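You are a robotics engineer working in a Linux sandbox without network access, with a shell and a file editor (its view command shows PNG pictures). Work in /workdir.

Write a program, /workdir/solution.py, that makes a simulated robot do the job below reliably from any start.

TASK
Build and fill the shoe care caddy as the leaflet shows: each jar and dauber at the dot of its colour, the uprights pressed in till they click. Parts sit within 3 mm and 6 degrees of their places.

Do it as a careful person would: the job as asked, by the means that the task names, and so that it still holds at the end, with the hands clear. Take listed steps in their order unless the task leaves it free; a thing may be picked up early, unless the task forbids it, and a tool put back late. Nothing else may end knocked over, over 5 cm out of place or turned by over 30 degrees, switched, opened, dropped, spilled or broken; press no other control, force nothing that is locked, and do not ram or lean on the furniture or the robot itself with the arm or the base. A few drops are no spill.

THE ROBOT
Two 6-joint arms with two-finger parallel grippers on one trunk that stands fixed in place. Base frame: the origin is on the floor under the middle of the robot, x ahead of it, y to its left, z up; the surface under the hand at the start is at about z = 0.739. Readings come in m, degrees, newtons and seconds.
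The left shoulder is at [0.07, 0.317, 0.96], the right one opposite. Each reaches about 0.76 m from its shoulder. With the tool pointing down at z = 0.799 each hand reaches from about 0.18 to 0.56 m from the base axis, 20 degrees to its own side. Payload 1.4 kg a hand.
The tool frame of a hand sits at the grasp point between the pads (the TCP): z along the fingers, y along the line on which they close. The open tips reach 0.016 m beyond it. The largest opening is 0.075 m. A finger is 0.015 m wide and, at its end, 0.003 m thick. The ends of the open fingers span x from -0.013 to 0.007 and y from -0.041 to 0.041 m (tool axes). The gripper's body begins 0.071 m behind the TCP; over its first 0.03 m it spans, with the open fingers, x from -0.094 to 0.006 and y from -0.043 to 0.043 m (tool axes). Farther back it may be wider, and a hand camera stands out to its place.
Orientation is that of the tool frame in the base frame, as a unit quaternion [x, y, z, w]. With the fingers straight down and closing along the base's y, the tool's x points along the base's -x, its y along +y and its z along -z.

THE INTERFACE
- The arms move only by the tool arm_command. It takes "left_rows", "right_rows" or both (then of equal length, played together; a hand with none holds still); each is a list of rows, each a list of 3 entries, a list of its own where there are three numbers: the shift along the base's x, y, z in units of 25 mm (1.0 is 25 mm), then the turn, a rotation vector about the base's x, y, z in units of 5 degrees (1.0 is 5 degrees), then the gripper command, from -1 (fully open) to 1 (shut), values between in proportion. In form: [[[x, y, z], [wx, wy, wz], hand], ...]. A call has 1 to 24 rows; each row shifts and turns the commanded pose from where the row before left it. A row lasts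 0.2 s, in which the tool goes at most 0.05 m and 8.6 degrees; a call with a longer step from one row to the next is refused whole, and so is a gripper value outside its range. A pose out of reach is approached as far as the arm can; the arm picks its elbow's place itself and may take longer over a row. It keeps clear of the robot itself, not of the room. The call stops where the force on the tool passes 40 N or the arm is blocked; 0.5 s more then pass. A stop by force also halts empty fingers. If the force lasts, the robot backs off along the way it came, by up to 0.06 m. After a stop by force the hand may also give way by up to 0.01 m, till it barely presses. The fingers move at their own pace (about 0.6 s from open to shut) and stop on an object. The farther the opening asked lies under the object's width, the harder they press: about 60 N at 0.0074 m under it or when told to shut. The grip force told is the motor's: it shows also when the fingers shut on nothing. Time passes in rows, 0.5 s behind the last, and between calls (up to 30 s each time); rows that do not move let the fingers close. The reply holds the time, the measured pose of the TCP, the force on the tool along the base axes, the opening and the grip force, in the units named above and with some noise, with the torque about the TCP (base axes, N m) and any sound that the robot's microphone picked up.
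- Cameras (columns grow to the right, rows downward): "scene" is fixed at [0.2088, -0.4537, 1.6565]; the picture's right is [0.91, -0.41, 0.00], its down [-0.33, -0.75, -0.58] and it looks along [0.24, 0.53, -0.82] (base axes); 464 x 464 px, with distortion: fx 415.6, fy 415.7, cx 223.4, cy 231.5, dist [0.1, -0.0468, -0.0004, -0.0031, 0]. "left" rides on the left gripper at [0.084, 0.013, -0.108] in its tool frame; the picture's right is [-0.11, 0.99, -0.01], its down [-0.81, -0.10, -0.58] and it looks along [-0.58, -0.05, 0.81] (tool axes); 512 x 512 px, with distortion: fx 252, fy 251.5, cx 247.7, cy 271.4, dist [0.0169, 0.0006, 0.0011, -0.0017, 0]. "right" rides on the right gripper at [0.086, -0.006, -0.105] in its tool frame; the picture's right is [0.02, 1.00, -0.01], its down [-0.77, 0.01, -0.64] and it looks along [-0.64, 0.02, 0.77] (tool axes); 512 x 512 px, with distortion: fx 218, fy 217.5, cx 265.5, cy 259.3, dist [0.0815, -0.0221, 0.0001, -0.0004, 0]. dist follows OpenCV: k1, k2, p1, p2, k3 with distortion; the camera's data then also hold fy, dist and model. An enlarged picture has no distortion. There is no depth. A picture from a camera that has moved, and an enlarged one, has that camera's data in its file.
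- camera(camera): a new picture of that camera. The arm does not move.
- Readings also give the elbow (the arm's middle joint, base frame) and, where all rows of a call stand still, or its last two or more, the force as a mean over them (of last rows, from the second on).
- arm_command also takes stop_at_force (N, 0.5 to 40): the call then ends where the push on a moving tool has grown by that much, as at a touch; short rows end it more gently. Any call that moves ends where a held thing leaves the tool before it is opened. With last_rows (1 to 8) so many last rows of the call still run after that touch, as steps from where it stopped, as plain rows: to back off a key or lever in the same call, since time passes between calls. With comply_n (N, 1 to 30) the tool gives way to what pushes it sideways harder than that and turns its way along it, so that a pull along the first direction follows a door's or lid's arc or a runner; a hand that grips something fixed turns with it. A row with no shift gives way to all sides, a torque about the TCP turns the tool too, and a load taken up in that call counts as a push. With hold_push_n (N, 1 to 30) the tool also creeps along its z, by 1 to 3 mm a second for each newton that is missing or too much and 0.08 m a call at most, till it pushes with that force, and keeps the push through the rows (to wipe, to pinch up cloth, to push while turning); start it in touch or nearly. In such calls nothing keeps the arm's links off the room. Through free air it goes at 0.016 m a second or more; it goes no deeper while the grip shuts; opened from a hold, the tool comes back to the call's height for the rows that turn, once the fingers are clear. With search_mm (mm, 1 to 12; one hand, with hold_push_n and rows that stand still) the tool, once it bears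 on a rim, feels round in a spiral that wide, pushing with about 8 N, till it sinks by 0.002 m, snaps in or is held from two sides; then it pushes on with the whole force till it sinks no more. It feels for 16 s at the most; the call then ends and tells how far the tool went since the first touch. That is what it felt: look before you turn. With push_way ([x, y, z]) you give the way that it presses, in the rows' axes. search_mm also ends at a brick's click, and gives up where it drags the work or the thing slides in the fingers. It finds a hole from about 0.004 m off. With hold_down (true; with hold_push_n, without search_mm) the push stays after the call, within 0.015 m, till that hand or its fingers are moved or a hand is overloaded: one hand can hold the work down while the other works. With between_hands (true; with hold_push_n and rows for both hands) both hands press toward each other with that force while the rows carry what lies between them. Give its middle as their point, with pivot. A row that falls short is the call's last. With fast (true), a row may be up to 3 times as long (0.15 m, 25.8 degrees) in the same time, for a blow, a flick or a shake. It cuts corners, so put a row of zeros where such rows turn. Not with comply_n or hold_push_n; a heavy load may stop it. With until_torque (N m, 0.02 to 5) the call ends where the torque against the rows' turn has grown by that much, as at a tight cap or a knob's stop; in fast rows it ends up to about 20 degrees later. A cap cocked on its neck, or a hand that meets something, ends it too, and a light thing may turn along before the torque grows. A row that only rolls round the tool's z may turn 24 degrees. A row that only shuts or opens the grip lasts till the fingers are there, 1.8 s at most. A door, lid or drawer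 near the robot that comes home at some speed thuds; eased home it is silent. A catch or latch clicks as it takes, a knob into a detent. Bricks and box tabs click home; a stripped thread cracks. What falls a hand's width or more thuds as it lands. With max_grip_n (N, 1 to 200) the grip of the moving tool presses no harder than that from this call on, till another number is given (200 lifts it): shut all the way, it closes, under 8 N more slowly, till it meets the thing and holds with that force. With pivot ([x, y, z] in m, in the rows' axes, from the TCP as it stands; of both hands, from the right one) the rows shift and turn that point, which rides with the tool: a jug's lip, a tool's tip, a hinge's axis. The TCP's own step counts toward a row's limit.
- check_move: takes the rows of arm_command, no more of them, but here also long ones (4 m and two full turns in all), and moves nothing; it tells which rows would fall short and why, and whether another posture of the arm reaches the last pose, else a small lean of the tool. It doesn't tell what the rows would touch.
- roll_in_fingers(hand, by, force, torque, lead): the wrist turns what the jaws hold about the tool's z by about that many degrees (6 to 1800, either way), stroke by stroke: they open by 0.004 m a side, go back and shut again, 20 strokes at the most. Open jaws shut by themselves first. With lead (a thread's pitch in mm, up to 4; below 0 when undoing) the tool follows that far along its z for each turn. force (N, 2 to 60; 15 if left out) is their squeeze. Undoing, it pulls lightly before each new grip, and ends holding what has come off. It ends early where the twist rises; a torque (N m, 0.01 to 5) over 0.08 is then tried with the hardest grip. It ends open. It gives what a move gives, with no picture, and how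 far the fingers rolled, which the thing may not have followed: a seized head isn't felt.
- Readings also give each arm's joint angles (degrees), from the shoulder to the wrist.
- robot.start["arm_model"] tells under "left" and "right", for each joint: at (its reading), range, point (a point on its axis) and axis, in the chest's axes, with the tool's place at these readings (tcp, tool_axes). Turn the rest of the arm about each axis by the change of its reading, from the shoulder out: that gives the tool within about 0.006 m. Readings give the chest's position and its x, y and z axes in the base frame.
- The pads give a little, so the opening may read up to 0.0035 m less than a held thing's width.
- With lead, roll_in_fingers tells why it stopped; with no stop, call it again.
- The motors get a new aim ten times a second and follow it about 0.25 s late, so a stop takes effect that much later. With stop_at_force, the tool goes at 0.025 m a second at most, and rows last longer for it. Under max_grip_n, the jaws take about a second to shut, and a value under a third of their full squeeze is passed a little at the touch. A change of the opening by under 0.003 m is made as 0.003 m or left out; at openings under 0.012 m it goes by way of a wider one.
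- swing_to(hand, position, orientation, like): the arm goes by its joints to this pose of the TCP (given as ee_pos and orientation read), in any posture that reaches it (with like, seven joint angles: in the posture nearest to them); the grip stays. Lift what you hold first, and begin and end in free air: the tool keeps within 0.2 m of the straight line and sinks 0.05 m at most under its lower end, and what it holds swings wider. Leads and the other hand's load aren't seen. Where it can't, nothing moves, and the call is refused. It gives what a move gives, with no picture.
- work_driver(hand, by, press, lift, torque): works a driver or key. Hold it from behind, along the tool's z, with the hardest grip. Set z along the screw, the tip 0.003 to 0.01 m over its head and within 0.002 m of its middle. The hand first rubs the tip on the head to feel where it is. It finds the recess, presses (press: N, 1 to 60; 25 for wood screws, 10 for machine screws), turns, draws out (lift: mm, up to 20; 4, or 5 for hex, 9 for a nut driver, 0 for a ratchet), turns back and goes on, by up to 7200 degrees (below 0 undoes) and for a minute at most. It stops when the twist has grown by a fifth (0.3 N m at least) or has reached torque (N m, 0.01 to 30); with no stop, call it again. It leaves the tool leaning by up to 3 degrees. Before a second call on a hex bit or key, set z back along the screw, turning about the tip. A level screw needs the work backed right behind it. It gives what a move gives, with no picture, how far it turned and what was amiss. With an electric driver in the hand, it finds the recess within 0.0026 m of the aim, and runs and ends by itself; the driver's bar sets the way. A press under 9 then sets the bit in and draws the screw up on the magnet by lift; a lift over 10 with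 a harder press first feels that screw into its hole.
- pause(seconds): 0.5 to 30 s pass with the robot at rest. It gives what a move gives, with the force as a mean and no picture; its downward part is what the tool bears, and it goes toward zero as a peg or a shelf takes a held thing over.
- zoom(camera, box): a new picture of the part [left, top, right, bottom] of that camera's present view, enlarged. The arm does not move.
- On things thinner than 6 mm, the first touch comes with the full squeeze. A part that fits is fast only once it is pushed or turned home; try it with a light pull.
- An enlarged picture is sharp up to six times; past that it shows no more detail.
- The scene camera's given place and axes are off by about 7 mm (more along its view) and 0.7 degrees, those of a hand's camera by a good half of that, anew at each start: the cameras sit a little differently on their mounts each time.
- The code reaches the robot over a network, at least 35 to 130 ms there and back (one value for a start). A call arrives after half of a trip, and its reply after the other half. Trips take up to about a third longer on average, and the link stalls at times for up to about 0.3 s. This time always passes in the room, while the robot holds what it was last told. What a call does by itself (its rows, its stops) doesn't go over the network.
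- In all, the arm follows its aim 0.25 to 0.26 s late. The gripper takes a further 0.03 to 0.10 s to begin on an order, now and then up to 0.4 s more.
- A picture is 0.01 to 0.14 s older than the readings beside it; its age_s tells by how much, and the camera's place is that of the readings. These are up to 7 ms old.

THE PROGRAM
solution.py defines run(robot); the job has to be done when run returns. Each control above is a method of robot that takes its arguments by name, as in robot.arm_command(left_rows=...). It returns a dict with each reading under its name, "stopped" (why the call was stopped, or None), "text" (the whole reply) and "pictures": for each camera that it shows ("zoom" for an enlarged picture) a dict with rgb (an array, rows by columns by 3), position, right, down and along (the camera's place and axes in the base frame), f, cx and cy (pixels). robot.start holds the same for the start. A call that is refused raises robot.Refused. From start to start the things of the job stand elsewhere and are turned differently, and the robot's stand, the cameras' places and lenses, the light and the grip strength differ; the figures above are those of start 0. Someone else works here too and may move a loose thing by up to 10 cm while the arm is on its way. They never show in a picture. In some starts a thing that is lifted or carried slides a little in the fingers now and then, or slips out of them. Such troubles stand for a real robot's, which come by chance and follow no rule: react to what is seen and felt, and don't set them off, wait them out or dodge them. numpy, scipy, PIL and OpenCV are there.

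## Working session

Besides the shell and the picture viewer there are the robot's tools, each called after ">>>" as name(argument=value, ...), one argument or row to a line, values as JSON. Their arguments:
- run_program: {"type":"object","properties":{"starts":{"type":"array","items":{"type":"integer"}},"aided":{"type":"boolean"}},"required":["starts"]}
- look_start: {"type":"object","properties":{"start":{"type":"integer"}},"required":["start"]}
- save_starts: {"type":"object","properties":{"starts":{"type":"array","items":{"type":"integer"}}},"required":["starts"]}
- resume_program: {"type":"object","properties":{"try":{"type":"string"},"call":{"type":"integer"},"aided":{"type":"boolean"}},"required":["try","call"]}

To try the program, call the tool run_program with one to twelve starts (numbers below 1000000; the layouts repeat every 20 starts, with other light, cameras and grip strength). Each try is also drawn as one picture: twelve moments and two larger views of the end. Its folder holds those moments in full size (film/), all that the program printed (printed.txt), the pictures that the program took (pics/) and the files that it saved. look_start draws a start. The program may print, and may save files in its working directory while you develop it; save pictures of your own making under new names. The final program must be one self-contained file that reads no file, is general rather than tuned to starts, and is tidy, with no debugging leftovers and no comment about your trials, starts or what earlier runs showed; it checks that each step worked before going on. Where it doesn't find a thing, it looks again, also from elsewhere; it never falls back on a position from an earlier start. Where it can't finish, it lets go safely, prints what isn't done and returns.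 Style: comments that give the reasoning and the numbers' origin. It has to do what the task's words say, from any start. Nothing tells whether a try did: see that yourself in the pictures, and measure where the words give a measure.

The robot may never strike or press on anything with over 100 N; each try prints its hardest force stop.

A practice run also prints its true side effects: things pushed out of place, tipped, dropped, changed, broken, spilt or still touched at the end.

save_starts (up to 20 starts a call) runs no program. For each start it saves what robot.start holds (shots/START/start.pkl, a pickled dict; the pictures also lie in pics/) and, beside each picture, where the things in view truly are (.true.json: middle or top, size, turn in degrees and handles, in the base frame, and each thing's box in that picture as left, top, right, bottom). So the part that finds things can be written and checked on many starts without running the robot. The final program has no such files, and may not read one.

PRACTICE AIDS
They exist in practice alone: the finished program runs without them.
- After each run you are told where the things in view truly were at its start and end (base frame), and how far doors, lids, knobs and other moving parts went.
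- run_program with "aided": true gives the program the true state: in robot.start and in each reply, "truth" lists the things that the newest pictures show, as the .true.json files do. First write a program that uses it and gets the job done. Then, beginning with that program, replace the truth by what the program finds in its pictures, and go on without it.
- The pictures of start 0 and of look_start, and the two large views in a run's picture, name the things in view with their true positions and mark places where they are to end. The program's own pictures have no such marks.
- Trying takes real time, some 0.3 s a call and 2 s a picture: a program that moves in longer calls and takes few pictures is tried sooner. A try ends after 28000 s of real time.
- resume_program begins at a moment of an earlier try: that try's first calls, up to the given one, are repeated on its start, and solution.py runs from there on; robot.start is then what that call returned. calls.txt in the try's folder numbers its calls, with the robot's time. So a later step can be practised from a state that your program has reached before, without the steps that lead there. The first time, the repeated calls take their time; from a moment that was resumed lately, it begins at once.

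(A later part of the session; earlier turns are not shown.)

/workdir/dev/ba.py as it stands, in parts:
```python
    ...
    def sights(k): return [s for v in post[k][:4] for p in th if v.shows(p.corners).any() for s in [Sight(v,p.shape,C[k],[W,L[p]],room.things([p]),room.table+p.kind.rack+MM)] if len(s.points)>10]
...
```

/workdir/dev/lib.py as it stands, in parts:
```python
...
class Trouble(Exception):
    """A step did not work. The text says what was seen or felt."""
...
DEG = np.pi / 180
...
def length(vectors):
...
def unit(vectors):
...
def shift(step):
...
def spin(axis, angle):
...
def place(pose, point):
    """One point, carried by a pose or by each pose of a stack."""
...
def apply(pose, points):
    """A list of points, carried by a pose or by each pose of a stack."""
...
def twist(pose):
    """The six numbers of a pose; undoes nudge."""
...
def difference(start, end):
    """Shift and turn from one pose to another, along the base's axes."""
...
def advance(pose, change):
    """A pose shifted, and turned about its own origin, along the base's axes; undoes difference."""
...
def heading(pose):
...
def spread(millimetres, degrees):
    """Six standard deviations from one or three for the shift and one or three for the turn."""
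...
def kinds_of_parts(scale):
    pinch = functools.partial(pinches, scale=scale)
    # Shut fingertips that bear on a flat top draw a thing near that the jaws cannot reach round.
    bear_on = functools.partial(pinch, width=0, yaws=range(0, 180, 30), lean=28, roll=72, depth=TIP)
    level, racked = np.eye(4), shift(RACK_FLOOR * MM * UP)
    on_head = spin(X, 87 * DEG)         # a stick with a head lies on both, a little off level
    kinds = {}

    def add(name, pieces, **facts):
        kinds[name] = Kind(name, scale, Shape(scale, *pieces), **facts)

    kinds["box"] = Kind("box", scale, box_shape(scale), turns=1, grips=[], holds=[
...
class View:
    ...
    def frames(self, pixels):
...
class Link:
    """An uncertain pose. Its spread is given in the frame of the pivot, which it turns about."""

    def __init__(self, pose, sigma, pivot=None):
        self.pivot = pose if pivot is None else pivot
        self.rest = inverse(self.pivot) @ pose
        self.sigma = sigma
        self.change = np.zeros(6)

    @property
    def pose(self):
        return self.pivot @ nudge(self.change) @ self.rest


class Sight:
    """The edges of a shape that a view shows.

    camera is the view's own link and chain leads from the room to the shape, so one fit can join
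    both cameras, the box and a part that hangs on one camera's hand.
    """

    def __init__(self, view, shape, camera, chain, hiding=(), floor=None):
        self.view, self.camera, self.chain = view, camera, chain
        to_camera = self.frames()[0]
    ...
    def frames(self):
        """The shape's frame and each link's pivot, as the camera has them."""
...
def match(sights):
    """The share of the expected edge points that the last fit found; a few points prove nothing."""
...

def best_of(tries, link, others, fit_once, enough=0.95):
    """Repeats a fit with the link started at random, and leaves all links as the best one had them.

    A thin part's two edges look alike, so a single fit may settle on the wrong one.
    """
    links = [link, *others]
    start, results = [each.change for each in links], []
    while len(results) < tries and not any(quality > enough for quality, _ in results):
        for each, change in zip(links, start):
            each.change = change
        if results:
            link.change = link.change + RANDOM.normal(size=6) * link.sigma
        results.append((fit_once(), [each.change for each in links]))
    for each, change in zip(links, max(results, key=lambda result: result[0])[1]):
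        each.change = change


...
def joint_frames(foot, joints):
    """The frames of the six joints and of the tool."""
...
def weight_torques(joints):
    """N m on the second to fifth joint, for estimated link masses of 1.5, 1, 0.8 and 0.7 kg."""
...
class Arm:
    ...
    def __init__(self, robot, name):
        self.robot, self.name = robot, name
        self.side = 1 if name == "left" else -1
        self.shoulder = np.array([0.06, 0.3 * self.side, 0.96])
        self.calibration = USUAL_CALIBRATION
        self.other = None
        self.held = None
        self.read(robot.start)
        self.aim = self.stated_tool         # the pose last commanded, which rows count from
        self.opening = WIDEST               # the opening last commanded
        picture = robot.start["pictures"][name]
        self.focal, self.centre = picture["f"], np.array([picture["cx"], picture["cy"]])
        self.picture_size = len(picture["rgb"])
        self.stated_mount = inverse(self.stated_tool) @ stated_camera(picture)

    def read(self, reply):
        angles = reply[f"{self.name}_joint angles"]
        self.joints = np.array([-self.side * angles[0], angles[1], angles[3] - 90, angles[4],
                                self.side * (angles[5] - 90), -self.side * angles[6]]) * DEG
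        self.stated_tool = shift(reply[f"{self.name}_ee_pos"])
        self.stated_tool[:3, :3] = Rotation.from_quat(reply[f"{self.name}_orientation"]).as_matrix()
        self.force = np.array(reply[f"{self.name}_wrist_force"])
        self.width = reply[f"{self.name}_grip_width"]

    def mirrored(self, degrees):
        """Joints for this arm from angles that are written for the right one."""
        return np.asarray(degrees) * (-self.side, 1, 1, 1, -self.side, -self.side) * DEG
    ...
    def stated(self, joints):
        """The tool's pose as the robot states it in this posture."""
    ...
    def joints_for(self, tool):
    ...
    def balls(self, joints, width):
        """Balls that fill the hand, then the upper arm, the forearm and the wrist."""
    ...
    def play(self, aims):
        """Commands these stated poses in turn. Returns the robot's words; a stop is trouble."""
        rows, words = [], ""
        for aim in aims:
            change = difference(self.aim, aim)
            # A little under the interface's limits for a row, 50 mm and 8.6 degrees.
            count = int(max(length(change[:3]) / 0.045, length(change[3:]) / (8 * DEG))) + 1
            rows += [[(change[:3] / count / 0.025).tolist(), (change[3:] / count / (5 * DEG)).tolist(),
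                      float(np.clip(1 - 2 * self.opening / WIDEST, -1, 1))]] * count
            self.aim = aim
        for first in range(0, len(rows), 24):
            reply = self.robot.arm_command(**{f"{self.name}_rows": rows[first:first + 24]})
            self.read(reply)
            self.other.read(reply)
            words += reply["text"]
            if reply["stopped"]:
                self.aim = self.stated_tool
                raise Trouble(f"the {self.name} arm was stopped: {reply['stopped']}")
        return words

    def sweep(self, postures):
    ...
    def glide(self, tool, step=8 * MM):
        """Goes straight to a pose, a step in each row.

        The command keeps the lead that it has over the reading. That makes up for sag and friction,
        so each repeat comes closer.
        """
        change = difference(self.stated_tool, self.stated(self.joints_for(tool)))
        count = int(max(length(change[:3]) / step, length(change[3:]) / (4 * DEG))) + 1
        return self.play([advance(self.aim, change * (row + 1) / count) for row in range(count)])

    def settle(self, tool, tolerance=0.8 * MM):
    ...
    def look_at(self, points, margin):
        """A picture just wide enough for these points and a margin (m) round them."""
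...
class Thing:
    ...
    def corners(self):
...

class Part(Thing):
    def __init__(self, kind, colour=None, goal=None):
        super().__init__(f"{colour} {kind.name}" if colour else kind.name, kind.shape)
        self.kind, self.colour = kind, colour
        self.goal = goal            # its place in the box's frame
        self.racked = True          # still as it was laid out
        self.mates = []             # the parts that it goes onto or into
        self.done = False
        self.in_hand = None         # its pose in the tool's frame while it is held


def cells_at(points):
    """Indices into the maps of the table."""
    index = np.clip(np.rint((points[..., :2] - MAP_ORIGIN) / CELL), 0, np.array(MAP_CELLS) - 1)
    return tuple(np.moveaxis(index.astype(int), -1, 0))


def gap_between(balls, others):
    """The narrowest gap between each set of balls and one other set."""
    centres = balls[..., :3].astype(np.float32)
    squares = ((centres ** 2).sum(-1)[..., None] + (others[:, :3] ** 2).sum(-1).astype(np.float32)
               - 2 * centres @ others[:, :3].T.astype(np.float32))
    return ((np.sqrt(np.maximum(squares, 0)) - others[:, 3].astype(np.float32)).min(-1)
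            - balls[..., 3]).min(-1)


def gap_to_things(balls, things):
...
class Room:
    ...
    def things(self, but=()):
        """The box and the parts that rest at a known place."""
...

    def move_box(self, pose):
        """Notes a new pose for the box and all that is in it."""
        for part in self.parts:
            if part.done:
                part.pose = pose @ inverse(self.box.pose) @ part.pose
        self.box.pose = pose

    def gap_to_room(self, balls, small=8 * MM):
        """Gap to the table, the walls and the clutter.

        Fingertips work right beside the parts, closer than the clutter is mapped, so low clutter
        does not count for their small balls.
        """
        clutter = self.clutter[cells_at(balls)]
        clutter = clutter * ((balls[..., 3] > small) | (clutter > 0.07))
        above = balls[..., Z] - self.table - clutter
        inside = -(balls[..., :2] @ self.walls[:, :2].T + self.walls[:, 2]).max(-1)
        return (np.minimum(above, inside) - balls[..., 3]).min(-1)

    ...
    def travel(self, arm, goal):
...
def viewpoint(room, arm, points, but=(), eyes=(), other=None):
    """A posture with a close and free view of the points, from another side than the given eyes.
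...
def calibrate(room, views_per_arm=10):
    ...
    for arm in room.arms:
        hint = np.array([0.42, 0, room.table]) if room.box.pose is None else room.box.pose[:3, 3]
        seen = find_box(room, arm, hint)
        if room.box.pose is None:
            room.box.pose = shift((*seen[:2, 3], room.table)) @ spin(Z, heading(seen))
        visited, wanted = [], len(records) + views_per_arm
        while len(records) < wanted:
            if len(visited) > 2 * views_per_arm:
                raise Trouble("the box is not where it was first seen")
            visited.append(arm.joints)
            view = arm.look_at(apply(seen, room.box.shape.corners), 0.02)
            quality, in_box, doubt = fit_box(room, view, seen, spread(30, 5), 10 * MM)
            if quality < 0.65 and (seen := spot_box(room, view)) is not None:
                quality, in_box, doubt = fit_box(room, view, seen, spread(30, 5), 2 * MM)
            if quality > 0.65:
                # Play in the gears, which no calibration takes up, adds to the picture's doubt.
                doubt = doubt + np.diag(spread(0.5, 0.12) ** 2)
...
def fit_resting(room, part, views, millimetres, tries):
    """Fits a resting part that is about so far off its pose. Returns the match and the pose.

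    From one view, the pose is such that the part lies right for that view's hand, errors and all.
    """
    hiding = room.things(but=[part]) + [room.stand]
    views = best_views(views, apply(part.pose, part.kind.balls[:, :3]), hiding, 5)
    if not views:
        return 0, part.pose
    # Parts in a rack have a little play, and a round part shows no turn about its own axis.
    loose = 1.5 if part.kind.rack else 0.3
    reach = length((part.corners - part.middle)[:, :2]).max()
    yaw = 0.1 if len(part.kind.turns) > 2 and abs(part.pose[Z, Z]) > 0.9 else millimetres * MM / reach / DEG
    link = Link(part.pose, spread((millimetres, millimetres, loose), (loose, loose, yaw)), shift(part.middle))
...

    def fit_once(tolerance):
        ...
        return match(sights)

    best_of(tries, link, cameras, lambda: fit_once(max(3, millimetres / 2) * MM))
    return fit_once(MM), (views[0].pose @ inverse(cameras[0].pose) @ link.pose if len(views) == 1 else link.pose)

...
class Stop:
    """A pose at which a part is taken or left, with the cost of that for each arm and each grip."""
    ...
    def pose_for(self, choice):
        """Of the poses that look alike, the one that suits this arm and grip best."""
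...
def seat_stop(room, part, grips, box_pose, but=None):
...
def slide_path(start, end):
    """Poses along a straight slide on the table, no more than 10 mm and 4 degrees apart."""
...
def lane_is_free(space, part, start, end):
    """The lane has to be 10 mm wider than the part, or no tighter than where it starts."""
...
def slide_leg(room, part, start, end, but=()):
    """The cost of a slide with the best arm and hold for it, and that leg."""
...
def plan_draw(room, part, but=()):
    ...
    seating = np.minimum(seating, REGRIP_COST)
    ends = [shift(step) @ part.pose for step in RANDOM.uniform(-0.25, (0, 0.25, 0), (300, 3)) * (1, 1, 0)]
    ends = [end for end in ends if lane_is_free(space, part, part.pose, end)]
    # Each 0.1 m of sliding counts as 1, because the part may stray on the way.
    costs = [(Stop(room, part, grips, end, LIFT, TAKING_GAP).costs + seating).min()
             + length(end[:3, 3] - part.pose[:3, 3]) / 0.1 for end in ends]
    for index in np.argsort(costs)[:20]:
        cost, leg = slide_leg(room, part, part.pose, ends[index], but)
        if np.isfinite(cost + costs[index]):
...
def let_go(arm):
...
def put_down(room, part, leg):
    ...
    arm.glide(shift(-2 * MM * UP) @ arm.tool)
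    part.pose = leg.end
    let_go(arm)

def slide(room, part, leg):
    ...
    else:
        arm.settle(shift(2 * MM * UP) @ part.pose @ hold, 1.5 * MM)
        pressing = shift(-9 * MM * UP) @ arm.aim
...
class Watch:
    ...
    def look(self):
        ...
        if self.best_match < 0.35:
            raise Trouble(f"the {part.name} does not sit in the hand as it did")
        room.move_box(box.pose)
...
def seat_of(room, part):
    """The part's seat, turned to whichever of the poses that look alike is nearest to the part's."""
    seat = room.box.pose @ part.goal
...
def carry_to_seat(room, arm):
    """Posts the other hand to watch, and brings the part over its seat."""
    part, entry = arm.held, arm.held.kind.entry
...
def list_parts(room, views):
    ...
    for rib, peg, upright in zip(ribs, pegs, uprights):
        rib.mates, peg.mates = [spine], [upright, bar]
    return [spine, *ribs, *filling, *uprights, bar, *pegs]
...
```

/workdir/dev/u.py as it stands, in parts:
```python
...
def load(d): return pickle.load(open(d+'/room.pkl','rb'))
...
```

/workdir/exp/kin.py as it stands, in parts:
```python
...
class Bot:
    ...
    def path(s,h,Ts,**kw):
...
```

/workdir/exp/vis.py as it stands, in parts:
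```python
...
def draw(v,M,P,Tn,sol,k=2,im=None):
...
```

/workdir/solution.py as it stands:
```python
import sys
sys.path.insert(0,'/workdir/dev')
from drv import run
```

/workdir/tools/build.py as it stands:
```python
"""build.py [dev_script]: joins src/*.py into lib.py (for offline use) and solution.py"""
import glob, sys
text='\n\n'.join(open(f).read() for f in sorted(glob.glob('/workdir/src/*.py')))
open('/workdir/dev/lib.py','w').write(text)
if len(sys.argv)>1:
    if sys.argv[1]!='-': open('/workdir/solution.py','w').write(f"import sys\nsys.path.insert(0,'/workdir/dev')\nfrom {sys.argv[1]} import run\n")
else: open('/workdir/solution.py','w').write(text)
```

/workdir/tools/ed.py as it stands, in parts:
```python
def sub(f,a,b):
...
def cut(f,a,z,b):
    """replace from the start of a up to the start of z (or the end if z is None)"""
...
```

View /workdir/start0/pics/000_scene.png

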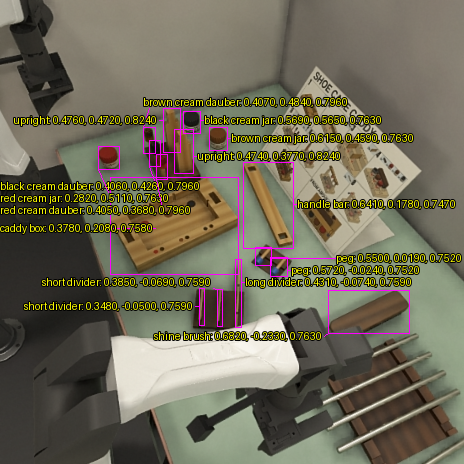

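```bash
cd /workdir && ls runs/018_start13 | head -30; ls runs/018_start13/film; cat dev/u.py; cat dev/t8.py; cat dev/t7.py; D=018_start13 tools/L
```

```text
calls.txt
cp623.pkl
cp686.pkl
cp751.pkl
cp833.pkl
cp909.pkl
cp991.pkl
film
film.png
log.txt
moves.pkl
pics
printed.txt
r0627.jpg
r0689.jpg
r0756.jpg
r0837.jpg
r0913.jpg
r0994.jpg
r1003.jpg
solution.py
w0641.jpg
w0648.jpg
w0655.jpg
w0662.jpg
w0666.jpg
w0669.jpg
w0672.jpg
w0675.jpg
w0678.jpg
00_525s.png
01_553s.png
02_619s.png
03_655s.png
04_731s.png
05_771s.png
06_856s.png
07_902s.png
08_1004s.png
09_1057s.png
10_1176s.png
11_1197s.png
from lib import *
import lib, pickle, time, sys, glob
sys.path.insert(0,'/workdir/tools'); from mont import mont
from tr import truth
from cal_run import gauge, Spy
np.set_printoptions(precision=2,suppress=True,linewidth=200)
RUNS=sorted(glob.glob('/workdir/runs/01[34]_*'))
def load(d): return pickle.load(open(d+'/room.pkl','rb'))
def bgr(v,k=1,gain=1.25): return cv2.resize(cv2.convertScaleAbs(v.rgb[:,:,::-1],alpha=gain),None,fx=k,fy=k,interpolation=cv2.INTER_CUBIC)
def dots(im,uv,col=(255,255,0),k=1):
    for i,u in enumerate(uv): cv2.circle(im,tuple(np.clip(((u+.5)*k-.5)*16,-1e5,1e5).astype(int).tolist()),12,col if isinstance(col,tuple) else col[i],-1,cv2.LINE_AA,4)
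    return im
def show(sights,k=1):
    ims={}
    for s in sights:
        im=ims.setdefault(s.view,bgr(s.view,k)); dots(im,s.view.pixels(apply(s.frames()[0],s.points)),[(255,255,0) if f>.5 else (255,0,255) for f in s.found],k)
    return list(ims.values())
def mapimg(x): return cv2.cvtColor((np.clip(x,0,1)*255).astype(np.uint8),cv2.COLOR_GRAY2BGR)
from syn import *
def real(d):
    room,views,T=load(d); G=gauge(room,T)
    for v in views: v.labels=None
    learn_table_colour(room,views); room.parts=list_parts(room,views); assign(room,T,G); ov=Overview(room,views); find_walls(room,ov); map_clutter(room,ov)
    return room
def plot(room,extra=()):
    im=mapimg(1-room.clutter/.1)
    for th,P,c in [(t,t.pose,(0,0,255)) for t in room.things()]+list(extra):
        r,k=cells_at(apply(P,th.shape.points)); im[r,k]=c
    return im[::-1,::-1].copy()
if __name__=='__main__':
  ims=[]
  for d in RUNS:
    room=real(d); t0=time.time(); print(d[-7:],[p.colour[:2] for p in room.parts if p.colour],end=' ')
    legs=plan_box_move(room); ex=[(room.box,l.end,c) for l,c in zip(legs[::-1],[(0,160,0),(255,150,0)])]+[(room.box,room.box.pose,(0,0,255))]
    if legs: room.box.pose=legs[-1].end
    print('  ',room.box.pose[:2,3],round(heading(room.box.pose)/DEG),'%.0fs'%(time.time()-t0),end=' '); P={p:p.pose for p in room.parts}
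    for p in room.parts:
        c,l=plan_carry(room,p); print(p.kind.name[:2]+l.arm.name[0].upper()+'%.1f'%c+'t'*(l.end is not None),end='')
        if c>4 and len(p.kind.holds):
            l=plan_draw(room,p); print('D' if l else 'noD',end='')
            if l: ex.append((p,l.end,(255,0,255)))
        print(end=' ')
        p.pose=room.box.pose@p.goal; p.done=True
    for p in P: p.pose=P[p]
    print('%.0fs'%(time.time()-t0)); ims.append(plot(room,ex))
  mont(ims,'../tmp/a.png',3,.7)
from syn import *
for n in range(20):
    room=synth(n); t0=time.time(); out=[]
    room.box.pose=shift((.3,.03,room.table))@spin(Z,-90*DEG)
    for p in room.parts:
        if p.pose is None: continue
        g=p.kind.grips; gc=grip_costs(room,p,g)
        a=Stop(room,p,g,p.pose,LIFT,TAKING_GAP,[p,room.box]).costs+gc
        b=seat_stop(room,p,g,room.box.pose,[q for q in room.parts if not q.done]).costs
        c=a+b; k=cheapest(c)
        out.append(p.kind.name[:2]+('%s%.1f'%('LR'[k[0]],c[k]) if np.isfinite(c[k]) else '-- ' if np.isfinite(a.min()+b.min()) else 'PICK' if np.isfinite(b.min()) else 'SEAT'))
        p.pose=room.box.pose@p.goal; p.done=True
    print(n,*out,'%.0fs'%(time.time()-t0))
018_start13

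# 623 black dauber; PLAN black dauber 0.9 left False; LAST LOOK 0.94 [-1.1 -0.5 -0.4 0.6 0.7 -0. ]; GRASP 21.9 23.4; 
# 686 brown dauber; PLAN brown dauber 1.0 left False; LAST LOOK 0.95 [-1.2 0.6 -0. 0.8 0.2 -0. ]; GRASP 21.9 23.4; 
# 751 red dauber; PLAN red dauber 1.1 left False; LAST LOOK 0.95 [-0.7 -1.7 -0.5 0.2 -0.2 -0. ]; GRASP 21.9 23.4; 
# 833 upright; PLAN upright 1.0 left False; LAST LOOK 0.95 [ 2. -3. 0. -0.4 -0.7 -3.9]; GRASP 14.5 14.7; !! 905 None ["left joints allow a turn about the tool's z of: [160.0, -80.0]", 'heard: snap']; STUCK; 
# 909 upright; PLAN upright 1.5 left False; LAST LOOK 0.99 [-0.2 -2.7 1.5 -0. 0.3 -0.4]; GRASP 18.2 18.5; STUCK; 
# 991 bar; PLAN bar inf left False; LAST LOOK 0.97 [0.3 1.8 0.1 0.3 0. 0.2]; AGAIN bar 0.3 [64.2 22.3 0. -0. -0. -3.9]; CRASH Trouble('the bar is not where it was left') [('run', 59), ('install', 1978), ('find_again', 1962)]; 
```

View /workdir/runs/018_start13/film.png

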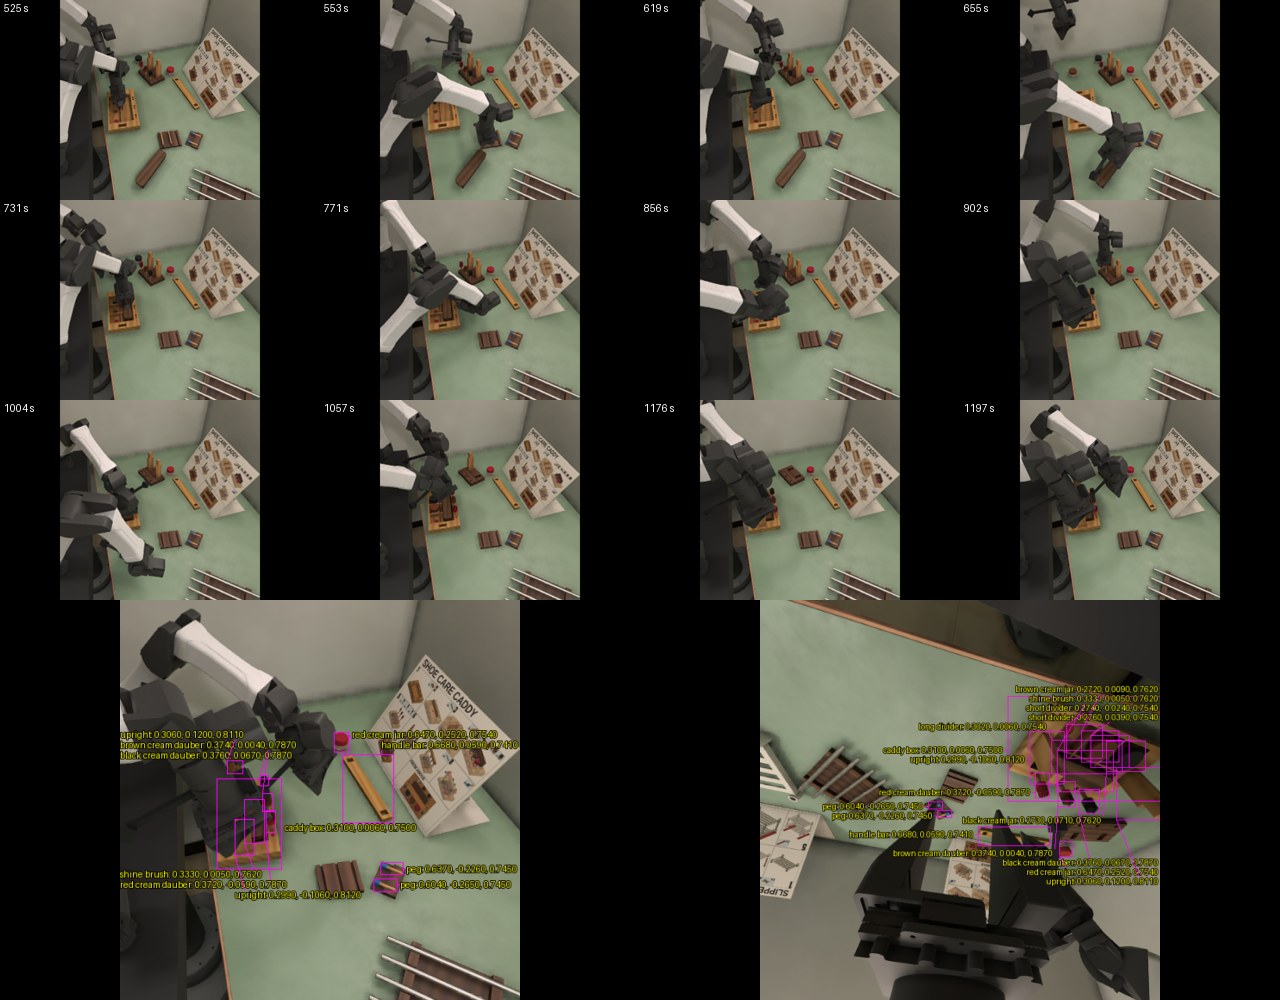

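```bash
cd /workdir && D=018_start13 tools/L 833 995; tail -16 runs/018_start13/calls.txt | cut -c1-200
```

```text
  855 off -1.9 -1.4 43.9 rot -1.2 0.7 0.5 lag 3 -1 3 m 90 88 94 93
  858 off 0.2 -1.8 32.1 rot -0.6 0.2 0.6 lag 3 -1 3 m 91 88 95 94
  865 off 0.9 0.7 29.6 rot 0.1 -0.1 -0.1 lag 3 -1 1 m 92 88 95 96
  871 off 0.4 -0.5 29.1 rot -0.1 0.0 0.1 lag 2 -0 2 m 91 87 96 96
  874 off 0.4 -0.3 25.9 rot 0.7 -0.1 0.0 lag 2 -0 1 m 90 89 96 97
  877 off -0.2 -0.5 20.1 rot 0.1 0.1 -0.1 lag 2 0 2 m 91 89 96 98
  880 off -0.2 0.2 16.2 rot 0.0 -0.2 -0.1 lag 3 0 1 m 90 89 95 94
  883 off -0.2 0.1 11.3 rot 0.0 -0.2 -0.1 lag 3 0 0 m 91 89 95 96
  886 off -0.0 0.2 6.3 rot -0.1 -0.1 -0.1 lag 3 -0 0 m 89 88 96 96
  889 off 0.0 0.1 2.6 rot -0.3 -0.1 0.3 lag 3 -1 -1 m 89 88 93 97
  892 off -0.0 0.5 2.5 rot 0.0 0.1 0.1 lag 3 -1 -6 m 90 87 94 95
  895 off -0.0 0.4 2.6 rot 0.4 0.1 0.2 lag 3 -1 -6 m 90 87 95 95
  898 off -0.0 0.4 2.4 rot 0.3 0.1 0.2 lag 3 0 -10 m 90 88 95 95
  901 off -0.1 0.5 2.4 rot 0.3 0.1 -0.2 lag 3 -0 -10 m 91 88 95 96
  904 off -0.0 0.4 2.3 rot 0.3 -0.0 -0.2 lag 3 -0 -14 m 91 88 96 97
  !! 905 None ["left joints allow a turn about the tool's z of: [160.0, -80.0]", 'heard: snap']
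  907 off 0.0 0.1 1.4 rot -0.1 0.1 -0.2 lag 3 -1 -13 m 91 87 95 95
STUCK
CHECKPOINT 909 upright cpu 16
PLAN upright 1.5 left False
LAST LOOK 0.99 [-0.2 -2.7  1.5 -0.   0.3 -0.4]
GRASP 18.2 18.5
  932 off 0.0 0.9 43.6 rot 0.2 -2.0 -0.6 lag 2 -1 3 m 95 76 87 90
  935 off 0.1 -0.3 32.0 rot -0.1 -0.3 -0.0 lag 2 -1 3 m 94 77 85 90
  942 off -1.0 -1.1 26.2 rot -0.1 0.1 -0.2 lag 3 -1 5 m 95 76 89 91
  949 off 0.1 -0.5 28.9 rot -0.1 0.1 -0.2 lag 2 -1 2 m 93 79 88 89
  953 off -0.5 -0.2 21.6 rot -0.1 0.2 -0.2 lag 1 -1 4 m 95 77 89 90
  956 off -0.3 -0.2 16.7 rot 0.1 -0.1 0.0 lag 2 -1 4 m 94 74 91 91
  959 off -0.2 -0.1 15.5 rot 0.1 -0.1 -0.1 lag 2 -0 1 m 95 79 91 91
  962 off -0.3 0.0 11.1 rot -0.0 0.1 -0.2 lag 3 0 0 m 95 80 91 90
  965 off -0.2 -0.1 5.8 rot 0.0 -0.1 -0.2 lag 3 -0 0 m 94 80 92 91
  968 off -0.0 -0.1 5.0 rot 0.1 -0.1 -0.3 lag 3 1 -3 m 94 80 91 91
  971 off -0.1 -0.0 2.4 rot 0.2 -0.1 -0.3 lag 3 0 -1 m 95 78 92 91
  974 off -0.0 -0.0 2.4 rot 0.2 -0.1 -0.5 lag 3 0 -5 m 94 79 90 91
  977 off 0.0 -0.1 2.4 rot 0.0 -0.1 -0.5 lag 3 1 -5 m 94 81 92 91
  980 off -0.0 -0.0 2.4 rot 0.1 -0.0 -0.5 lag 3 1 -9 m 94 80 92 90
  983 off 0.0 -0.1 2.4 rot 0.2 -0.1 -0.5 lag 3 1 -10 m 94 80 91 91
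  986 off 0.0 -0.1 2.4 rot 0.2 -0.1 -0.4 lag 3 1 -13 m 94 79 92 91
  989 off -0.1 0.2 2.3 rot -0.1 0.1 -0.1 lag 2 1 -14 m 95 75 91 90
STUCK
CHECKPOINT 991 bar cpu 20
PLAN bar inf left False
LAST LOOK 0.97 [0.3 1.8 0.1 0.3 0.  0.2]
AGAIN bar 0.3 [64.2 22.3  0.  -0.  -0.  -3.9]
CRASH Trouble('the bar is not where it was left') [('run', 59), ('install', 1978), ('find_again', 1962)]
988 1166.7 s zoom
989 1166.8 s zoom
990 1167.9 s arm_command
991 1169.7 s arm_command
992 1175.6 s arm_command
993 1179.5 s arm_command
994 1179.6 s zoom
995 1181.0 s arm_command
996 1181.7 s arm_command
997 1182.7 s arm_command
998 1186.9 s arm_command
999 1188.2 s arm_command
1000 1192.9 s arm_command
1001 1192.9 s zoom
1002 1197.0 s arm_command
1003 1197.1 s zoom
```

```bash
cd /workdir/dev && python ../tools/build.py - && cat > t10.py <<'E'
from u import *
M=[]
for d in ('016','017','018'):
    try: M+=pickle.load(open(f'../runs/{d}_start13/moves.pkl','rb'))
    except Exception as e: print(e)
for m in M[-9:]:
    sh=shift((.06,.3 if m[1]=='left' else -.3,.96))
    print(m[0],m[1],m[2],'lead',((m[3]-m[4])/DEG).round(1),'q',(m[5]/DEG).round(0),'F',m[6],(joint_frames(sh,m[4])[-1][:3,3]*1000).round(1))
for name in ('left','right'):
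    R=[m for m in M if m[1]==name and not m[7] and m[2]>3]
    L=np.array([(m[3]-m[4])/DEG for m in R]); Q=np.array([m[5] for m in R]); W=weight_torques(Q)
    ok=np.abs(L).max(1)<3; L=L[ok];W=W[ok]
    print(name,len(L),'mean',L.mean(0),'sd',L.std(0),'5-95',np.percentile(L,[5,95],axis=0).round(2).tolist())
    for j in range(4):
        A=np.c_[W[:,j],np.ones(len(W))]; c=np.linalg.lstsq(A,L[:,j+1],rcond=None)[0]; print('  j',j+2,c,(L[:,j+1]-A@c).std())
E
python t10.py
```

```text
[Errno 2] No such file or directory: '../runs/016_start13/moves.pkl'
[Errno 2] No such file or directory: '../runs/017_start13/moves.pkl'
992 right 19 lead [ 0.1 -0.2 -0.4  0.2 -0.1  0.7] q [ 10. -12.  14.  77.   0.  -1.] F [-1.4 -1.   0.2] [ 274.5 -263.  1027.6]
993 left 17 lead [-0.1  0.7 -1.3  0.7  0.3 -0.5] q [-26.  61. -25.  15.   4.  87.] F [-3.   0.4  0.3] [649.3  66.4 808.9]
995 left 4 lead [-0.   0.6 -1.2  1.   0.5 -0.5] q [-26.  68. -35.  17.   4.  87.] F [-6.9  2.6  0.4] [667.2  59.2 787.1]
996 left 1 lead [ 0.1  0.6 -1.3  1.2  0.2 -0.2] q [-26.  70. -37.  18.   4.  86.] F [-0.8  1.   1.6] [670.1  59.3 780. ]
997 left 2 lead [ 0.2  0.6 -1.2  1.   0.1  0. ] q [-26.  73. -42.  20.   4.  87.] F [-2.8  1.   0.3] [675.9  57.5 775.3]
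998 left 18 lead [-0.2 -0.7 -0.   0.2  0.2 -0.1] q [-38.  53.   3.  -3.  11.  78.] F [ 0.6 -1.7 -0.9] [538.8  26.1 758.7]
999 left 4 lead [-0.1 -0.7 -0.4  0.5  0.2 -0.1] q [-37.  49.   4.   1.  11.  78.] F [-1.1  1.3 -0.8] [538.4  26.8 788. ]
1000 left 18 lead [-0.  -0.3 -1.2  1.3 -0.1 -0.6] q [-13.  37.  -3.  24. -15.   3.] F [ 0.2  0.2 -1.2] [538.3 147.5 857.9]
1002 left 15 lead [-0.1  0.3 -0.9  1.   0.1 -0.5] q [-41.  47. -22.  39.  20. -61.] F [-0.2 -0.3  0.6] [489.9 -44.  868.8]
left 21 mean [-0.2   0.05 -0.62  0.55  0.07 -0.36] sd [0.18 0.41 0.45 0.4  0.2  0.27] 5-95 [[-0.46, -0.67, -1.22, -0.02, -0.2, -0.68], [0.01, 0.58, 0.19, 1.02, 0.33, 0.13]]
  j 2 [ 0.09 -0.96] 0.3835279789850514
  j 3 [-0.86  3.95] 0.3538156117479407
  j 4 [0.48 0.27] 0.3708869675671402
  j 5 [0.07 0.07] 0.19813095921619456
right 11 mean [ 0.22 -0.29 -0.25  0.34 -0.05  0.32] sd [0.2  0.32 0.51 0.25 0.26 0.26] 5-95 [[-0.05, -0.72, -0.95, 0.02, -0.36, -0.02], [0.53, 0.2, 0.46, 0.65, 0.38, 0.68]]
  j 2 [-0.05 -0.06] 0.3073952717857733
  j 3 [-0.38  1.6 ] 0.372635972162839
  j 4 [0.07 0.3 ] 0.2519542513136542
  j 5 [-1.6  -0.22] 0.1482441680185839
```

```bash
cd /workdir && python -c "
import json,glob
t=json.load(open(glob.glob('shots/0/pics/*scene*.true.json')[0]))
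t=t if isinstance(t,list) else t.get('things',t)
for x in t: print({k:v for k,v in x.items() if 'box' not in k}) if any(w in str(x.get('name')) for w in ('box','peg','upright','bar')) else 0
"; cat tools/tr.py tools/ed.py; sed -n 1,25p dev/cal_run.py; tail -5 runs/018_start13/printed.txt | cut -c1-300; ls runs/018_start13 | grep -v jpg; du -sh runs; df -h . | tail -1
```

```text
{'name': 'caddy box', 'centre': [0.378, 0.208, 0.758], 'size': [0.294, 0.171, 0.038], 'yaw': -174.0, 'tilt': 0, 'foot_top_z': [0.739, 0.777]}
{'name': 'handle bar', 'centre': [0.641, 0.178, 0.747], 'size': [0.303, 0.038, 0.017], 'yaw': -98.0, 'tilt': 0, 'foot_top_z': [0.739, 0.756]}
{'name': 'peg', 'centre': [0.55, 0.019, 0.752], 'size': [0.017, 0.06, 0.017], 'yaw': -63.0, 'tilt': 0, 'foot_top_z': [0.743, 0.76]}
{'name': 'peg', 'centre': [0.572, -0.024, 0.752], 'size': [0.017, 0.06, 0.017], 'yaw': -63.0, 'tilt': 0, 'foot_top_z': [0.743, 0.76]}
{'name': 'upright', 'centre': [0.476, 0.472, 0.824], 'size': [0.017, 0.042, 0.159], 'yaw': -89.0, 'tilt': 0, 'foot_top_z': [0.744, 0.903]}
{'name': 'upright', 'centre': [0.474, 0.377, 0.824], 'size': [0.017, 0.042, 0.159], 'yaw': -90.0, 'tilt': 0, 'foot_top_z': [0.744, 0.903]}
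import json, pickle, numpy as np
def truth(s):
    T=[]
    for c in ['scene','left','right']:
        for t in json.load(open(f'/workdir/shots/{s}/pics/000_{c}.true.json'))['things']:
            if not any(t['name']==u['name'] and t['centre']==u['centre'] for u in T): T.append(t)
    return T
if __name__=='__main__':
    names=['caddy box','long divider','short divider','shine brush','handle bar','peg','upright','jar','dauber']
    for n in names:
        print(n)
        for s in range(20):
            L=[t for t in truth(s) if t['name'].endswith(n)]
            if not L: print('  ',s,'-'); continue
            print('  ',s,' | '.join('%d,%d y%d'%(t['centre'][0]*1000,t['centre'][1]*1000,t['yaw']) if n not in('jar','dauber') else '%s %d,%d'%(t['name'][:2],t['centre'][0]*1000,t['centre'][1]*1000) for t in L), [int(round(x*1000)) for x in L[0]['size']], L[0]['foot_top_z'][0] if n=='caddy box' else '')
def sub(f,a,b):
    f='/workdir/'+f if '/' in f else __import__('glob').glob(f'/workdir/src/{f}*')[0]
    s=open(f).read(); assert s.count(a)==1,(f,a,s.count(a)); open(f,'w').write(s.replace(a,b))
def cut(f,a,z,b):
    """replace from the start of a up to the start of z (or the end if z is None)"""
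    f='/workdir/'+f if '/' in f else __import__('glob').glob(f'/workdir/src/{f}*')[0]
    s=open(f).read(); assert s.count(a)==1,(f,a,s.count(a)); i=s.index(a); j=len(s) if z is None else s.index(z,i); open(f,'w').write(s[:i]+b+s[j:])
import lib, pickle, time, traceback
from lib import *
np.set_printoptions(precision=2,suppress=True,linewidth=200)
class Spy:
    def __init__(s,robot): s.robot=robot; s.start=robot.start; s.Refused=robot.Refused; s.truth={}; s.note(robot.start)
    def note(s,r):
        for t in r.get('truth') or []: s.truth[t['name'],tuple(np.round(t['centre'],2))]=t
        return r
    def __getattr__(s,n):
        if n.startswith('__'): raise AttributeError(n)
        return lambda **k: s.note(getattr(s.robot,n)(**k))
    def __getstate__(s): return dict(truth=s.truth)
def gauge(room,T):
    b=[t for t in T if t['name']=='caddy box'][0]
    return room.box.pose@inverse(shift(b['centre'][:2]+[b['foot_top_z'][0]])@spin(Z,b['yaw']*DEG))
def run(robot):
    spy=Spy(robot); room=Room(spy); views=[]; t=time.process_time()
    try:
        for arm in room.arms:
            arm.opening=0.004; arm.play([shift(UP*max(0,1.0-arm.aim[2,3]))@arm.aim]*3)
        for arm in room.arms: room.park(arm)
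        views=calibrate(room)
        print('miss',solve_calibration(room,room.records).max().round(1),'s %.4f'%room.scale,room.box.pose[:3,3]*1000,heading(room.box.pose)/DEG,'cpu',time.process_time()-t)
        for _ in survey(room,views,4,room.box.middle,0.7): pass
        T=list(spy.truth.values()); G=gauge(room,T); room.close=[]
calls.txt
cp623.pkl
cp686.pkl
cp751.pkl
cp833.pkl
cp909.pkl
cp991.pkl
film
film.png
log.txt
moves.pkl
pics
printed.txt
solution.py
2.3G	runs
/dev/vda        252G  4.0G   78G   5% /
```

```bash
cd /workdir && cat > /tmp/e.py <<'E'
import sys; sys.path.insert(0,'/workdir/tools')
from ed import *
# ---- arm
sub('40','''        self.held = None
        self.read(robot.start)''','''        self.held = None
        self.clicks = 0                     # how many have been heard
        self.read(robot.start)''')
sub('40','''        self.width = reply[f"{self.name}_grip_width"]
''','''        self.width = reply[f"{self.name}_grip_width"]
        self.clicks += any(line.startswith("heard") and ("snap" in line or "click" in line)
                           for line in reply["text"].splitlines())
''')
sub('40','''        self.force = np.array(reply[f"{self.name}_wrist_force"])
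''','')
sub('40','''    @property
    def mount(self):''','''    @property
    def lead(self):
        """How far the command is ahead of the reading. The joints are springs, so it tells the push."""
        return difference(self.stated_tool, self.aim)

    def pressing(self, joints, force):
        """The pose to command so that the fingertips bear on something with this force."""
        *frames, tool = joint_frames(shift(self.shoulder), joints)
        torques = [np.cross(place(tool, TIP * MM * UP) - frame[:3, 3], force) @ frame[:3, axis]
                   for frame, axis in zip(frames, JOINT_AXES)]
        return self.stated(np.clip(joints + torques / JOINT_STIFFNESS, JOINT_LOW, JOINT_HIGH))

    @property
    def mount(self):''')
sub('40','''"""Commands these stated poses in turn. Returns the robot's words; a stop is trouble."""
        rows, words = [], ""''','''"""Commands these stated poses in turn; a stop is trouble."""
        rows = []''')
sub('40','''            words += reply["text"]
''','')
sub('40','''        return words
''','')
sub('40','''        return self.play([advance(''','''        self.play([advance(''')
# ---- room
cut('50','class Part(Thing):','def cells_at','''class Part(Thing):
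    """A part of the kit. Once it is in the box, it moves with the box."""

    def __init__(self, kind, colour=None, goal=None):
        self.box = None
        super().__init__(f"{colour} {kind.name}" if colour else kind.name, kind.shape)
        self.kind, self.colour = kind, colour
        self.goal = goal            # its place in the box's frame
        self.racked = True          # still as it was laid out
        self.mates = []             # the parts that it goes onto or into
        self.done = False
        self.in_hand = None         # its pose in the tool's frame while it is held

    @property
    def pose(self):
        return self.box.pose @ self.local if self.box else self.local

    @pose.setter
    def pose(self, pose):
        self.local = inverse(self.box.pose) @ pose if self.box else pose

    def tie_to(self, box):
        self.box, self.pose = box, self.pose


''')
cut('50','    def move_box','    def gap_to_room','')
sub('25','yaws=range(0, 180, 30), lean=28, roll=72','yaws=range(0, 180, 30), lean=42, roll=72')
# ---- plan
sub('65','''    ends = [shift(step) @ part.pose for step in RANDOM.uniform(-0.25, (0, 0.25, 0), (300, 3)) * (1, 1, 0)]
    ends = [end for end in ends if lane_is_free(space, part, part.pose, end)]
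    # Each 0.1 m of sliding counts as 1, because the part may stray on the way.
    costs = [(Stop(room, part, grips, end, LIFT, TAKING_GAP).costs + seating).min()
             + length(end[:3, 3] - part.pose[:3, 3]) / 0.1 for end in ends]
    for index in np.argsort(costs)[:20]:
        cost, leg = slide_leg(room, part, part.pose, ends[index], but)''','''    steps = [step for step in RANDOM.uniform(-0.25, (0, 0.25, 0), (300, 3)) * (1, 1, 0)
             if length(step) > 0.04 and lane_is_free(space, part, part.pose, shift(step) @ part.pose)]
    # The part may fall short by a fifth, and it strays on the way, so each 0.15 m counts as 1.
    costs = [(Stop(room, part, grips, shift(0.8 * step) @ part.pose, LIFT, TAKING_GAP).costs + seating).min()
             + length(step) / 0.15 for step in steps]
    for index in np.argsort(costs)[:20]:
        cost, leg = slide_leg(room, part, part.pose, shift(steps[index]) @ part.pose, but)''')
# ---- handle
cut('70','''        arm.settle(shift(2 * MM * UP) @ part.pose @ hold, 1.5 * MM)''','    part.pose = leg.end\n','''        arm.settle(part.pose @ hold, 1.5 * MM)
        # 8 N is well over the joints' friction; about half of that is then needed to draw.
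        down, along = -8 * UP, 3 * unit(difference(part.pose, leg.end)[:3])
        postures = arm.joints_for(slide_path(part.pose, leg.end) @ hold)
        arm.play([*(arm.pressing(postures[0], share * down) for share in (0.3, 0.6, 1, 1)),
                  *(arm.pressing(joints, down + along) for joints in postures),
                  *(arm.pressing(postures[-1], share * down) for share in (1, 1, 0.5, 0))])
        arm.glide(shift(30 * MM * UP) @ arm.tool)
''')
E
python /tmp/e.py && cat > src/75_seat.py <<'E'
# ------------------------------------------------------------------------------------------------
# Seating. The fits leave half a millimetre, less than the arms can be trusted for, so both cameras
# measure the part against the box at every step.
# ------------------------------------------------------------------------------------------------
# Jaws centre and square what they hold; it is free only to shift and turn between the pads.
CREEP_SPREAD = spread((1.5, 0.3, 1.5), (0.3, 2, 0.3))      # from one look to the next
GRIP_SPREAD = spread((2.5, 1.2, 2.5), (1, 3, 1))           # as it was taken
SLIP_SPREAD = spread((7, 1.2, 7), (1, 12, 1))              # when it has slid in the fingers
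BOX_SPREAD = spread((2, 2, 0.01), (0.001, 0.001, 1))
SEATED_SPREAD = spread(0.8, 0.7)
LOADED_CAMERA_SPREAD = spread(2, 0.5)


class Watch:
    """A picture from each hand, with the box and the given parts in it fitted to both."""

    def __init__(self, room, points, parts):
        self.room = room
        self.views = {arm: arm.look_at(points, 0.035) for arm in room.arms}
        self.cameras = {arm: Link(view.pose, LOADED_CAMERA_SPREAD) for arm, view in self.views.items()}
        for widening, tries in ((1, 1), (4, 12)):
            self.box = Link(room.box.pose, widening * BOX_SPREAD)
            self.chains = {room.box: [self.box]} | {part: self.seated_chain(part) for part in parts}
            if best_of(tries, self.box, self.links(), lambda: self.fit(3 * MM)[room.box], 0.7) > 0.5:
                return
        raise Trouble("the box is not where it was")

    def seated_chain(self, part, widening=1):
        return [self.box, Link(inverse(self.room.box.pose) @ seat_of(self.room, part), widening * SEATED_SPREAD)]

    def links(self):
        return [*self.cameras.values(), *(chain[-1] for chain in self.chains.values())]

    def fit(self, tolerance):
        """Returns each thing's match."""
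        hiding = {*self.room.things(), *(arm.held for arm in self.views if arm.held)}
        self.sights = sights = {thing: [Sight(view, thing.shape, self.cameras[arm], chain, hiding - {thing})
                          for arm, view in self.views.items()] for thing, chain in self.chains.items()}
        fit(sum(sights.values(), []), tolerance)
        return {thing: match(each) for thing, each in sights.items()}

    def add(self, part, chain, tries, enough):
        """Fits one more part, which hangs on this chain of links. Returns its match."""
        self.chains[part] = chain
        best_of(tries, chain[-1], self.links(), lambda: self.fit(2 * MM)[part], enough)
        part.pose = chain[0].pose @ chain[1].pose
        return self.fit(0.8 * MM)[part]

    def add_held(self, arm, sigmas, enough=0.9):
        """Fits the part in a hand, allowing it ever more freedom till it matches well enough."""
        part, to_camera = arm.held, inverse(self.views[arm].pose) @ arm.tool
        results = []
        for sigma in sigmas:
            grip = Link(to_camera @ part.in_hand, sigma, to_camera @ shift(PAD * MM * UP))
            tries = 40 if sigma is SLIP_SPREAD else 6
            # More freedom always matches a little better, so it has to earn its place.
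            results.append((self.add(part, [self.cameras[arm], grip], tries, enough) - 0.04 * len(results), grip))
            if results[-1][0] > enough - 0.1:
                break
        grip = max(results, key=lambda result: result[0])[1]
        edges = self.add(part, [self.cameras[arm], grip], 1, enough)
        if edges < 0.35:
            raise Trouble(f"the {part.name} does not sit in the hand as it did")
        part.in_hand = inverse(to_camera) @ grip.pose
        return edges

    def note_poses(self):
        for thing, chain in self.chains.items():
            thing.pose = functools.reduce(np.matmul, [link.pose for link in chain])


def seat_of(room, part):
    """The part's seat, turned to whichever of the poses that look alike is nearest to the part's."""
    seat = room.box.pose @ part.goal
    turn, count = heading(inverse(seat) @ part.pose), len(part.kind.turns)
    if count <= 2:
        turn = np.rint(turn * count / (2 * np.pi)) * 2 * np.pi / count
    return seat @ spin(Z, turn)


def is_in_place(room, part):
    """The task allows 3 mm and 6 degrees; a quarter of that is kept for the measuring error."""
    middle = shift(part.shape.middle)
    miss = difference(seat_of(room, part) @ middle, part.pose @ middle)
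    return length(miss[:3]) < 2.25 * MM and length(miss[3:]) < 4.5 * DEG


def leading_end(part):
    return part.shape.corners[part.shape.corners[:, Z] < 0.5 * MM]


def carry_to_seat(room, arm):
    """Posts the other hand to watch, and brings the part over its seat."""
    part, entry = arm.held, arm.held.kind.entry
    grip = np.array([(inverse(part.in_hand), arm.width, 0)], GRIP)
    seat = seat_stop(room, part, grip, room.box.pose).pose_for((room.arms.index(arm), 0))
    poses = seat @ shift(np.outer((entry, 0, entry + HOVER), UP))
    postures = arm.joints_for(np.vstack([poses @ grip["pose"], seat @ grip["pose"] @ BACKED_OFF]))
    points = np.vstack([part.kind.balls[::3, :3], np.resize(leading_end(part), (len(part.kind.balls) // 2, 3))])
    room.travel(arm.other, viewpoint(room, arm.other, apply(poses[0], points + 2 * MM * UP),
                                     eyes=[(arm.frames(postures[0])[-1] @ arm.mount)[:3, 3]],
                                     other=arm.balls(np.vstack([postures, arm.joints]), arm.width)))
    room.travel(arm, postures[2])
    arm.settle(poses[2] @ grip["pose"][0], 2 * MM)


class Fitting:
    """A held part on its way into its seat. Heights count from the seat, along the way in."""

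    def __init__(self, room, arm):
        self.room, self.arm, self.part = room, arm, arm.held
        self.entry, self.play = self.part.kind.entry, self.part.kind.play
        self.free_lead = arm.lead
        self.edges = 1.0
        self.look(GRIP_SPREAD)

    def look(self, sigma=CREEP_SPREAD):
        room, part = self.room, self.part
        part.pose = self.arm.tool @ part.in_hand
        watch = self.watch = Watch(room, part.corners, part.mates)
        self.edges = watch.add_held(self.arm, [sigma, SLIP_SPREAD], self.edges - 0.08)
        watch.note_poses()
        # The mates have play in their own seats, and the part has to follow their tops.
        strays = [place(mate.pose - seat_of(room, mate), mate.shape.size * UP) for mate in part.mates]
        self.seat = shift(np.mean(strays or [0 * UP], 0)) @ seat_of(room, part)
        offsets = apply(inverse(self.seat) @ part.pose, leading_end(part)) - leading_end(part)
        self.height, self.aside = offsets[:, Z].mean(), length(offsets[:, :2]).max()

    def tool_for(self, height):
        """Counted from the part as it was seen, so that the arm's remaining error drops out."""
        way = inverse(self.part.pose) @ self.seat @ shift(height * UP)
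        return self.arm.tool @ self.part.in_hand @ way @ inverse(self.part.in_hand)

    def push(self):
        """The lead that contact has built up, in the seat's axes; 10 mm are 3 to 7 N."""
        return (self.arm.lead - self.free_lead)[:3] @ self.seat[:3, :3]

    def relax(self):
        self.arm.play([advance(self.arm.stated_tool, self.free_lead)])

    def line_up(self, height, play):
        """Friction makes fine moves hunt, so a few corrections are as good as many."""
        self.arm.settle(self.tool_for(height + 3 * MM))
        self.free_lead = self.arm.lead
        self.look()
        for _ in range(3):
            if self.aside > play:
                self.arm.settle(self.tool_for(height), 0.5 * MM)
                self.look()

    def wiggle(self, radius):
        """Three circles across the way in; they find the opening, and break the friction."""
        angles = np.linspace(0, 6 * np.pi, 23)
        steps = spin(Z, angles)[:, :3, X] * radius * np.abs(np.sin(angles / 6))[:, None] ** 0.5
        self.arm.play(shift(steps @ self.seat[:3, :3].T) @ self.arm.aim)

    def push_in(self, bottom):
        """Goes in by steps. False if the part hangs up before it is down to the given height."""
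        stalls = 0
        for _ in range(25):
            before = self.height
            self.arm.glide(self.tool_for(max(self.height - 5 * MM, -2 * MM)), 2.5 * MM)
            self.look()
            if self.height < 0.5 * MM or (self.height < bottom and self.push()[Z] < -4 * MM):
                return True
            if self.height > max(before - MM, bottom):
                self.wiggle((3 + 1.5 * stalls) * MM)
                self.look()
            stalls = stalls + 1 if self.height > max(before - MM, bottom) else 0
            if stalls > 2 or length(self.push()[:2]) > 10 * MM or self.push()[Z] < -20 * MM:
                break
        return self.height < bottom

    def press_till_click(self, clicks):
        """A push fit takes up to about 25 N, and the robot stops a call at 40 N."""
        for force in (10, 16, 22, 28, 33, 33):
            if self.arm.clicks == clicks:
                self.arm.play([self.arm.pressing(self.arm.joints, -each * UP) for each in (force - 3, force)])
            if self.arm.clicks == clicks and force > 25:
                self.wiggle(3 * MM)
        # Ease off in stages, or the wrist swings back.
        self.arm.play([advance(self.arm.stated_tool, share * self.arm.lead) for share in (0.7, 0.4, 0.1)])
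        return self.arm.clicks > clicks


def seat_part(room, arm):
    """Puts the held part in, lets go, and looks whether it sits right."""
    fitting, part, clicks = Fitting(room, arm), arm.held, arm.clicks
    # An upright's catch holds it about 1.5 mm up until it is pressed.
    has_catch = part.kind.name == "upright"
    bottom = (3.5 if has_catch else 1.8) * MM
    for _ in range(4):
        fitting.line_up(fitting.entry + 2.5 * MM, fitting.play)
        if fitting.push_in(bottom):
            break
        fitting.relax()
    else:
        arm.settle(fitting.tool_for(fitting.entry + HOVER), 3 * MM)
        raise Trouble(f"the {part.name} hangs up {fitting.height / MM:.0f} mm short of its seat")
    # No walls guide the jars and the brush, so they are set down anew till they stand in the middle.
    for _ in range(4):
        if part.kind.name in ("jar", "brush") and fitting.aside > 1.3 * MM:
            fitting.relax()
            fitting.line_up(2 * MM, MM)
            fitting.push_in(bottom)
    fast = not has_catch or fitting.press_till_click(clicks)
    fitting.relax()
    part.tie_to(room.box)
    let_go(arm)

    watch = Watch(room, part.corners, [])
    edges = watch.add(part, [watch.box, Link(part.local, 2 * SEATED_SPREAD)], 6, 0.85)
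    watch.note_poses()
    print("SEATED", round(edges, 2), (twist(inverse(seat_of(room, part)) @ part.pose) / spread(1, 1)).round(1), fast)
    if edges < 0.35 or not is_in_place(room, part):
        raise Trouble(f"the {part.name} does not sit in its place")
    if not fast:
        raise Trouble(f"the {part.name} did not click")
    part.done = True
E
cat > /tmp/e.py <<'E'
import sys; sys.path.insert(0,'/workdir/tools')
from ed import *
sub('30','''    """Repeats a fit with the link started at random, and leaves all links as the best one had them.
''','''    """Repeats a fit with one link started at random. Keeps the best one and returns its match.
''')
sub('30','def best_of(tries, link, others,','def best_of(tries, link, links,')
sub('30','''    links = [link, *others]
''','')
sub('30','''    for each, change in zip(links, max(results, key=lambda result: result[0])[1]):
        each.change = change
''','''    quality, best = max(results, key=lambda result: result[0])
    for each, change in zip(links, best):
        each.change = change
    return quality
''')
sub('60','best_of(tries, link, cameras,','best_of(tries, link, [link, *cameras],')
sub('80','''        rib.mates, peg.mates = [spine], [upright, bar]''','''        rib.mates, peg.mates = [spine], [upright]''')
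E
python /tmp/e.py; grep -n "Watch\|move_box" src/*.py | grep -v ^src/75
```

```text
(no output)
```

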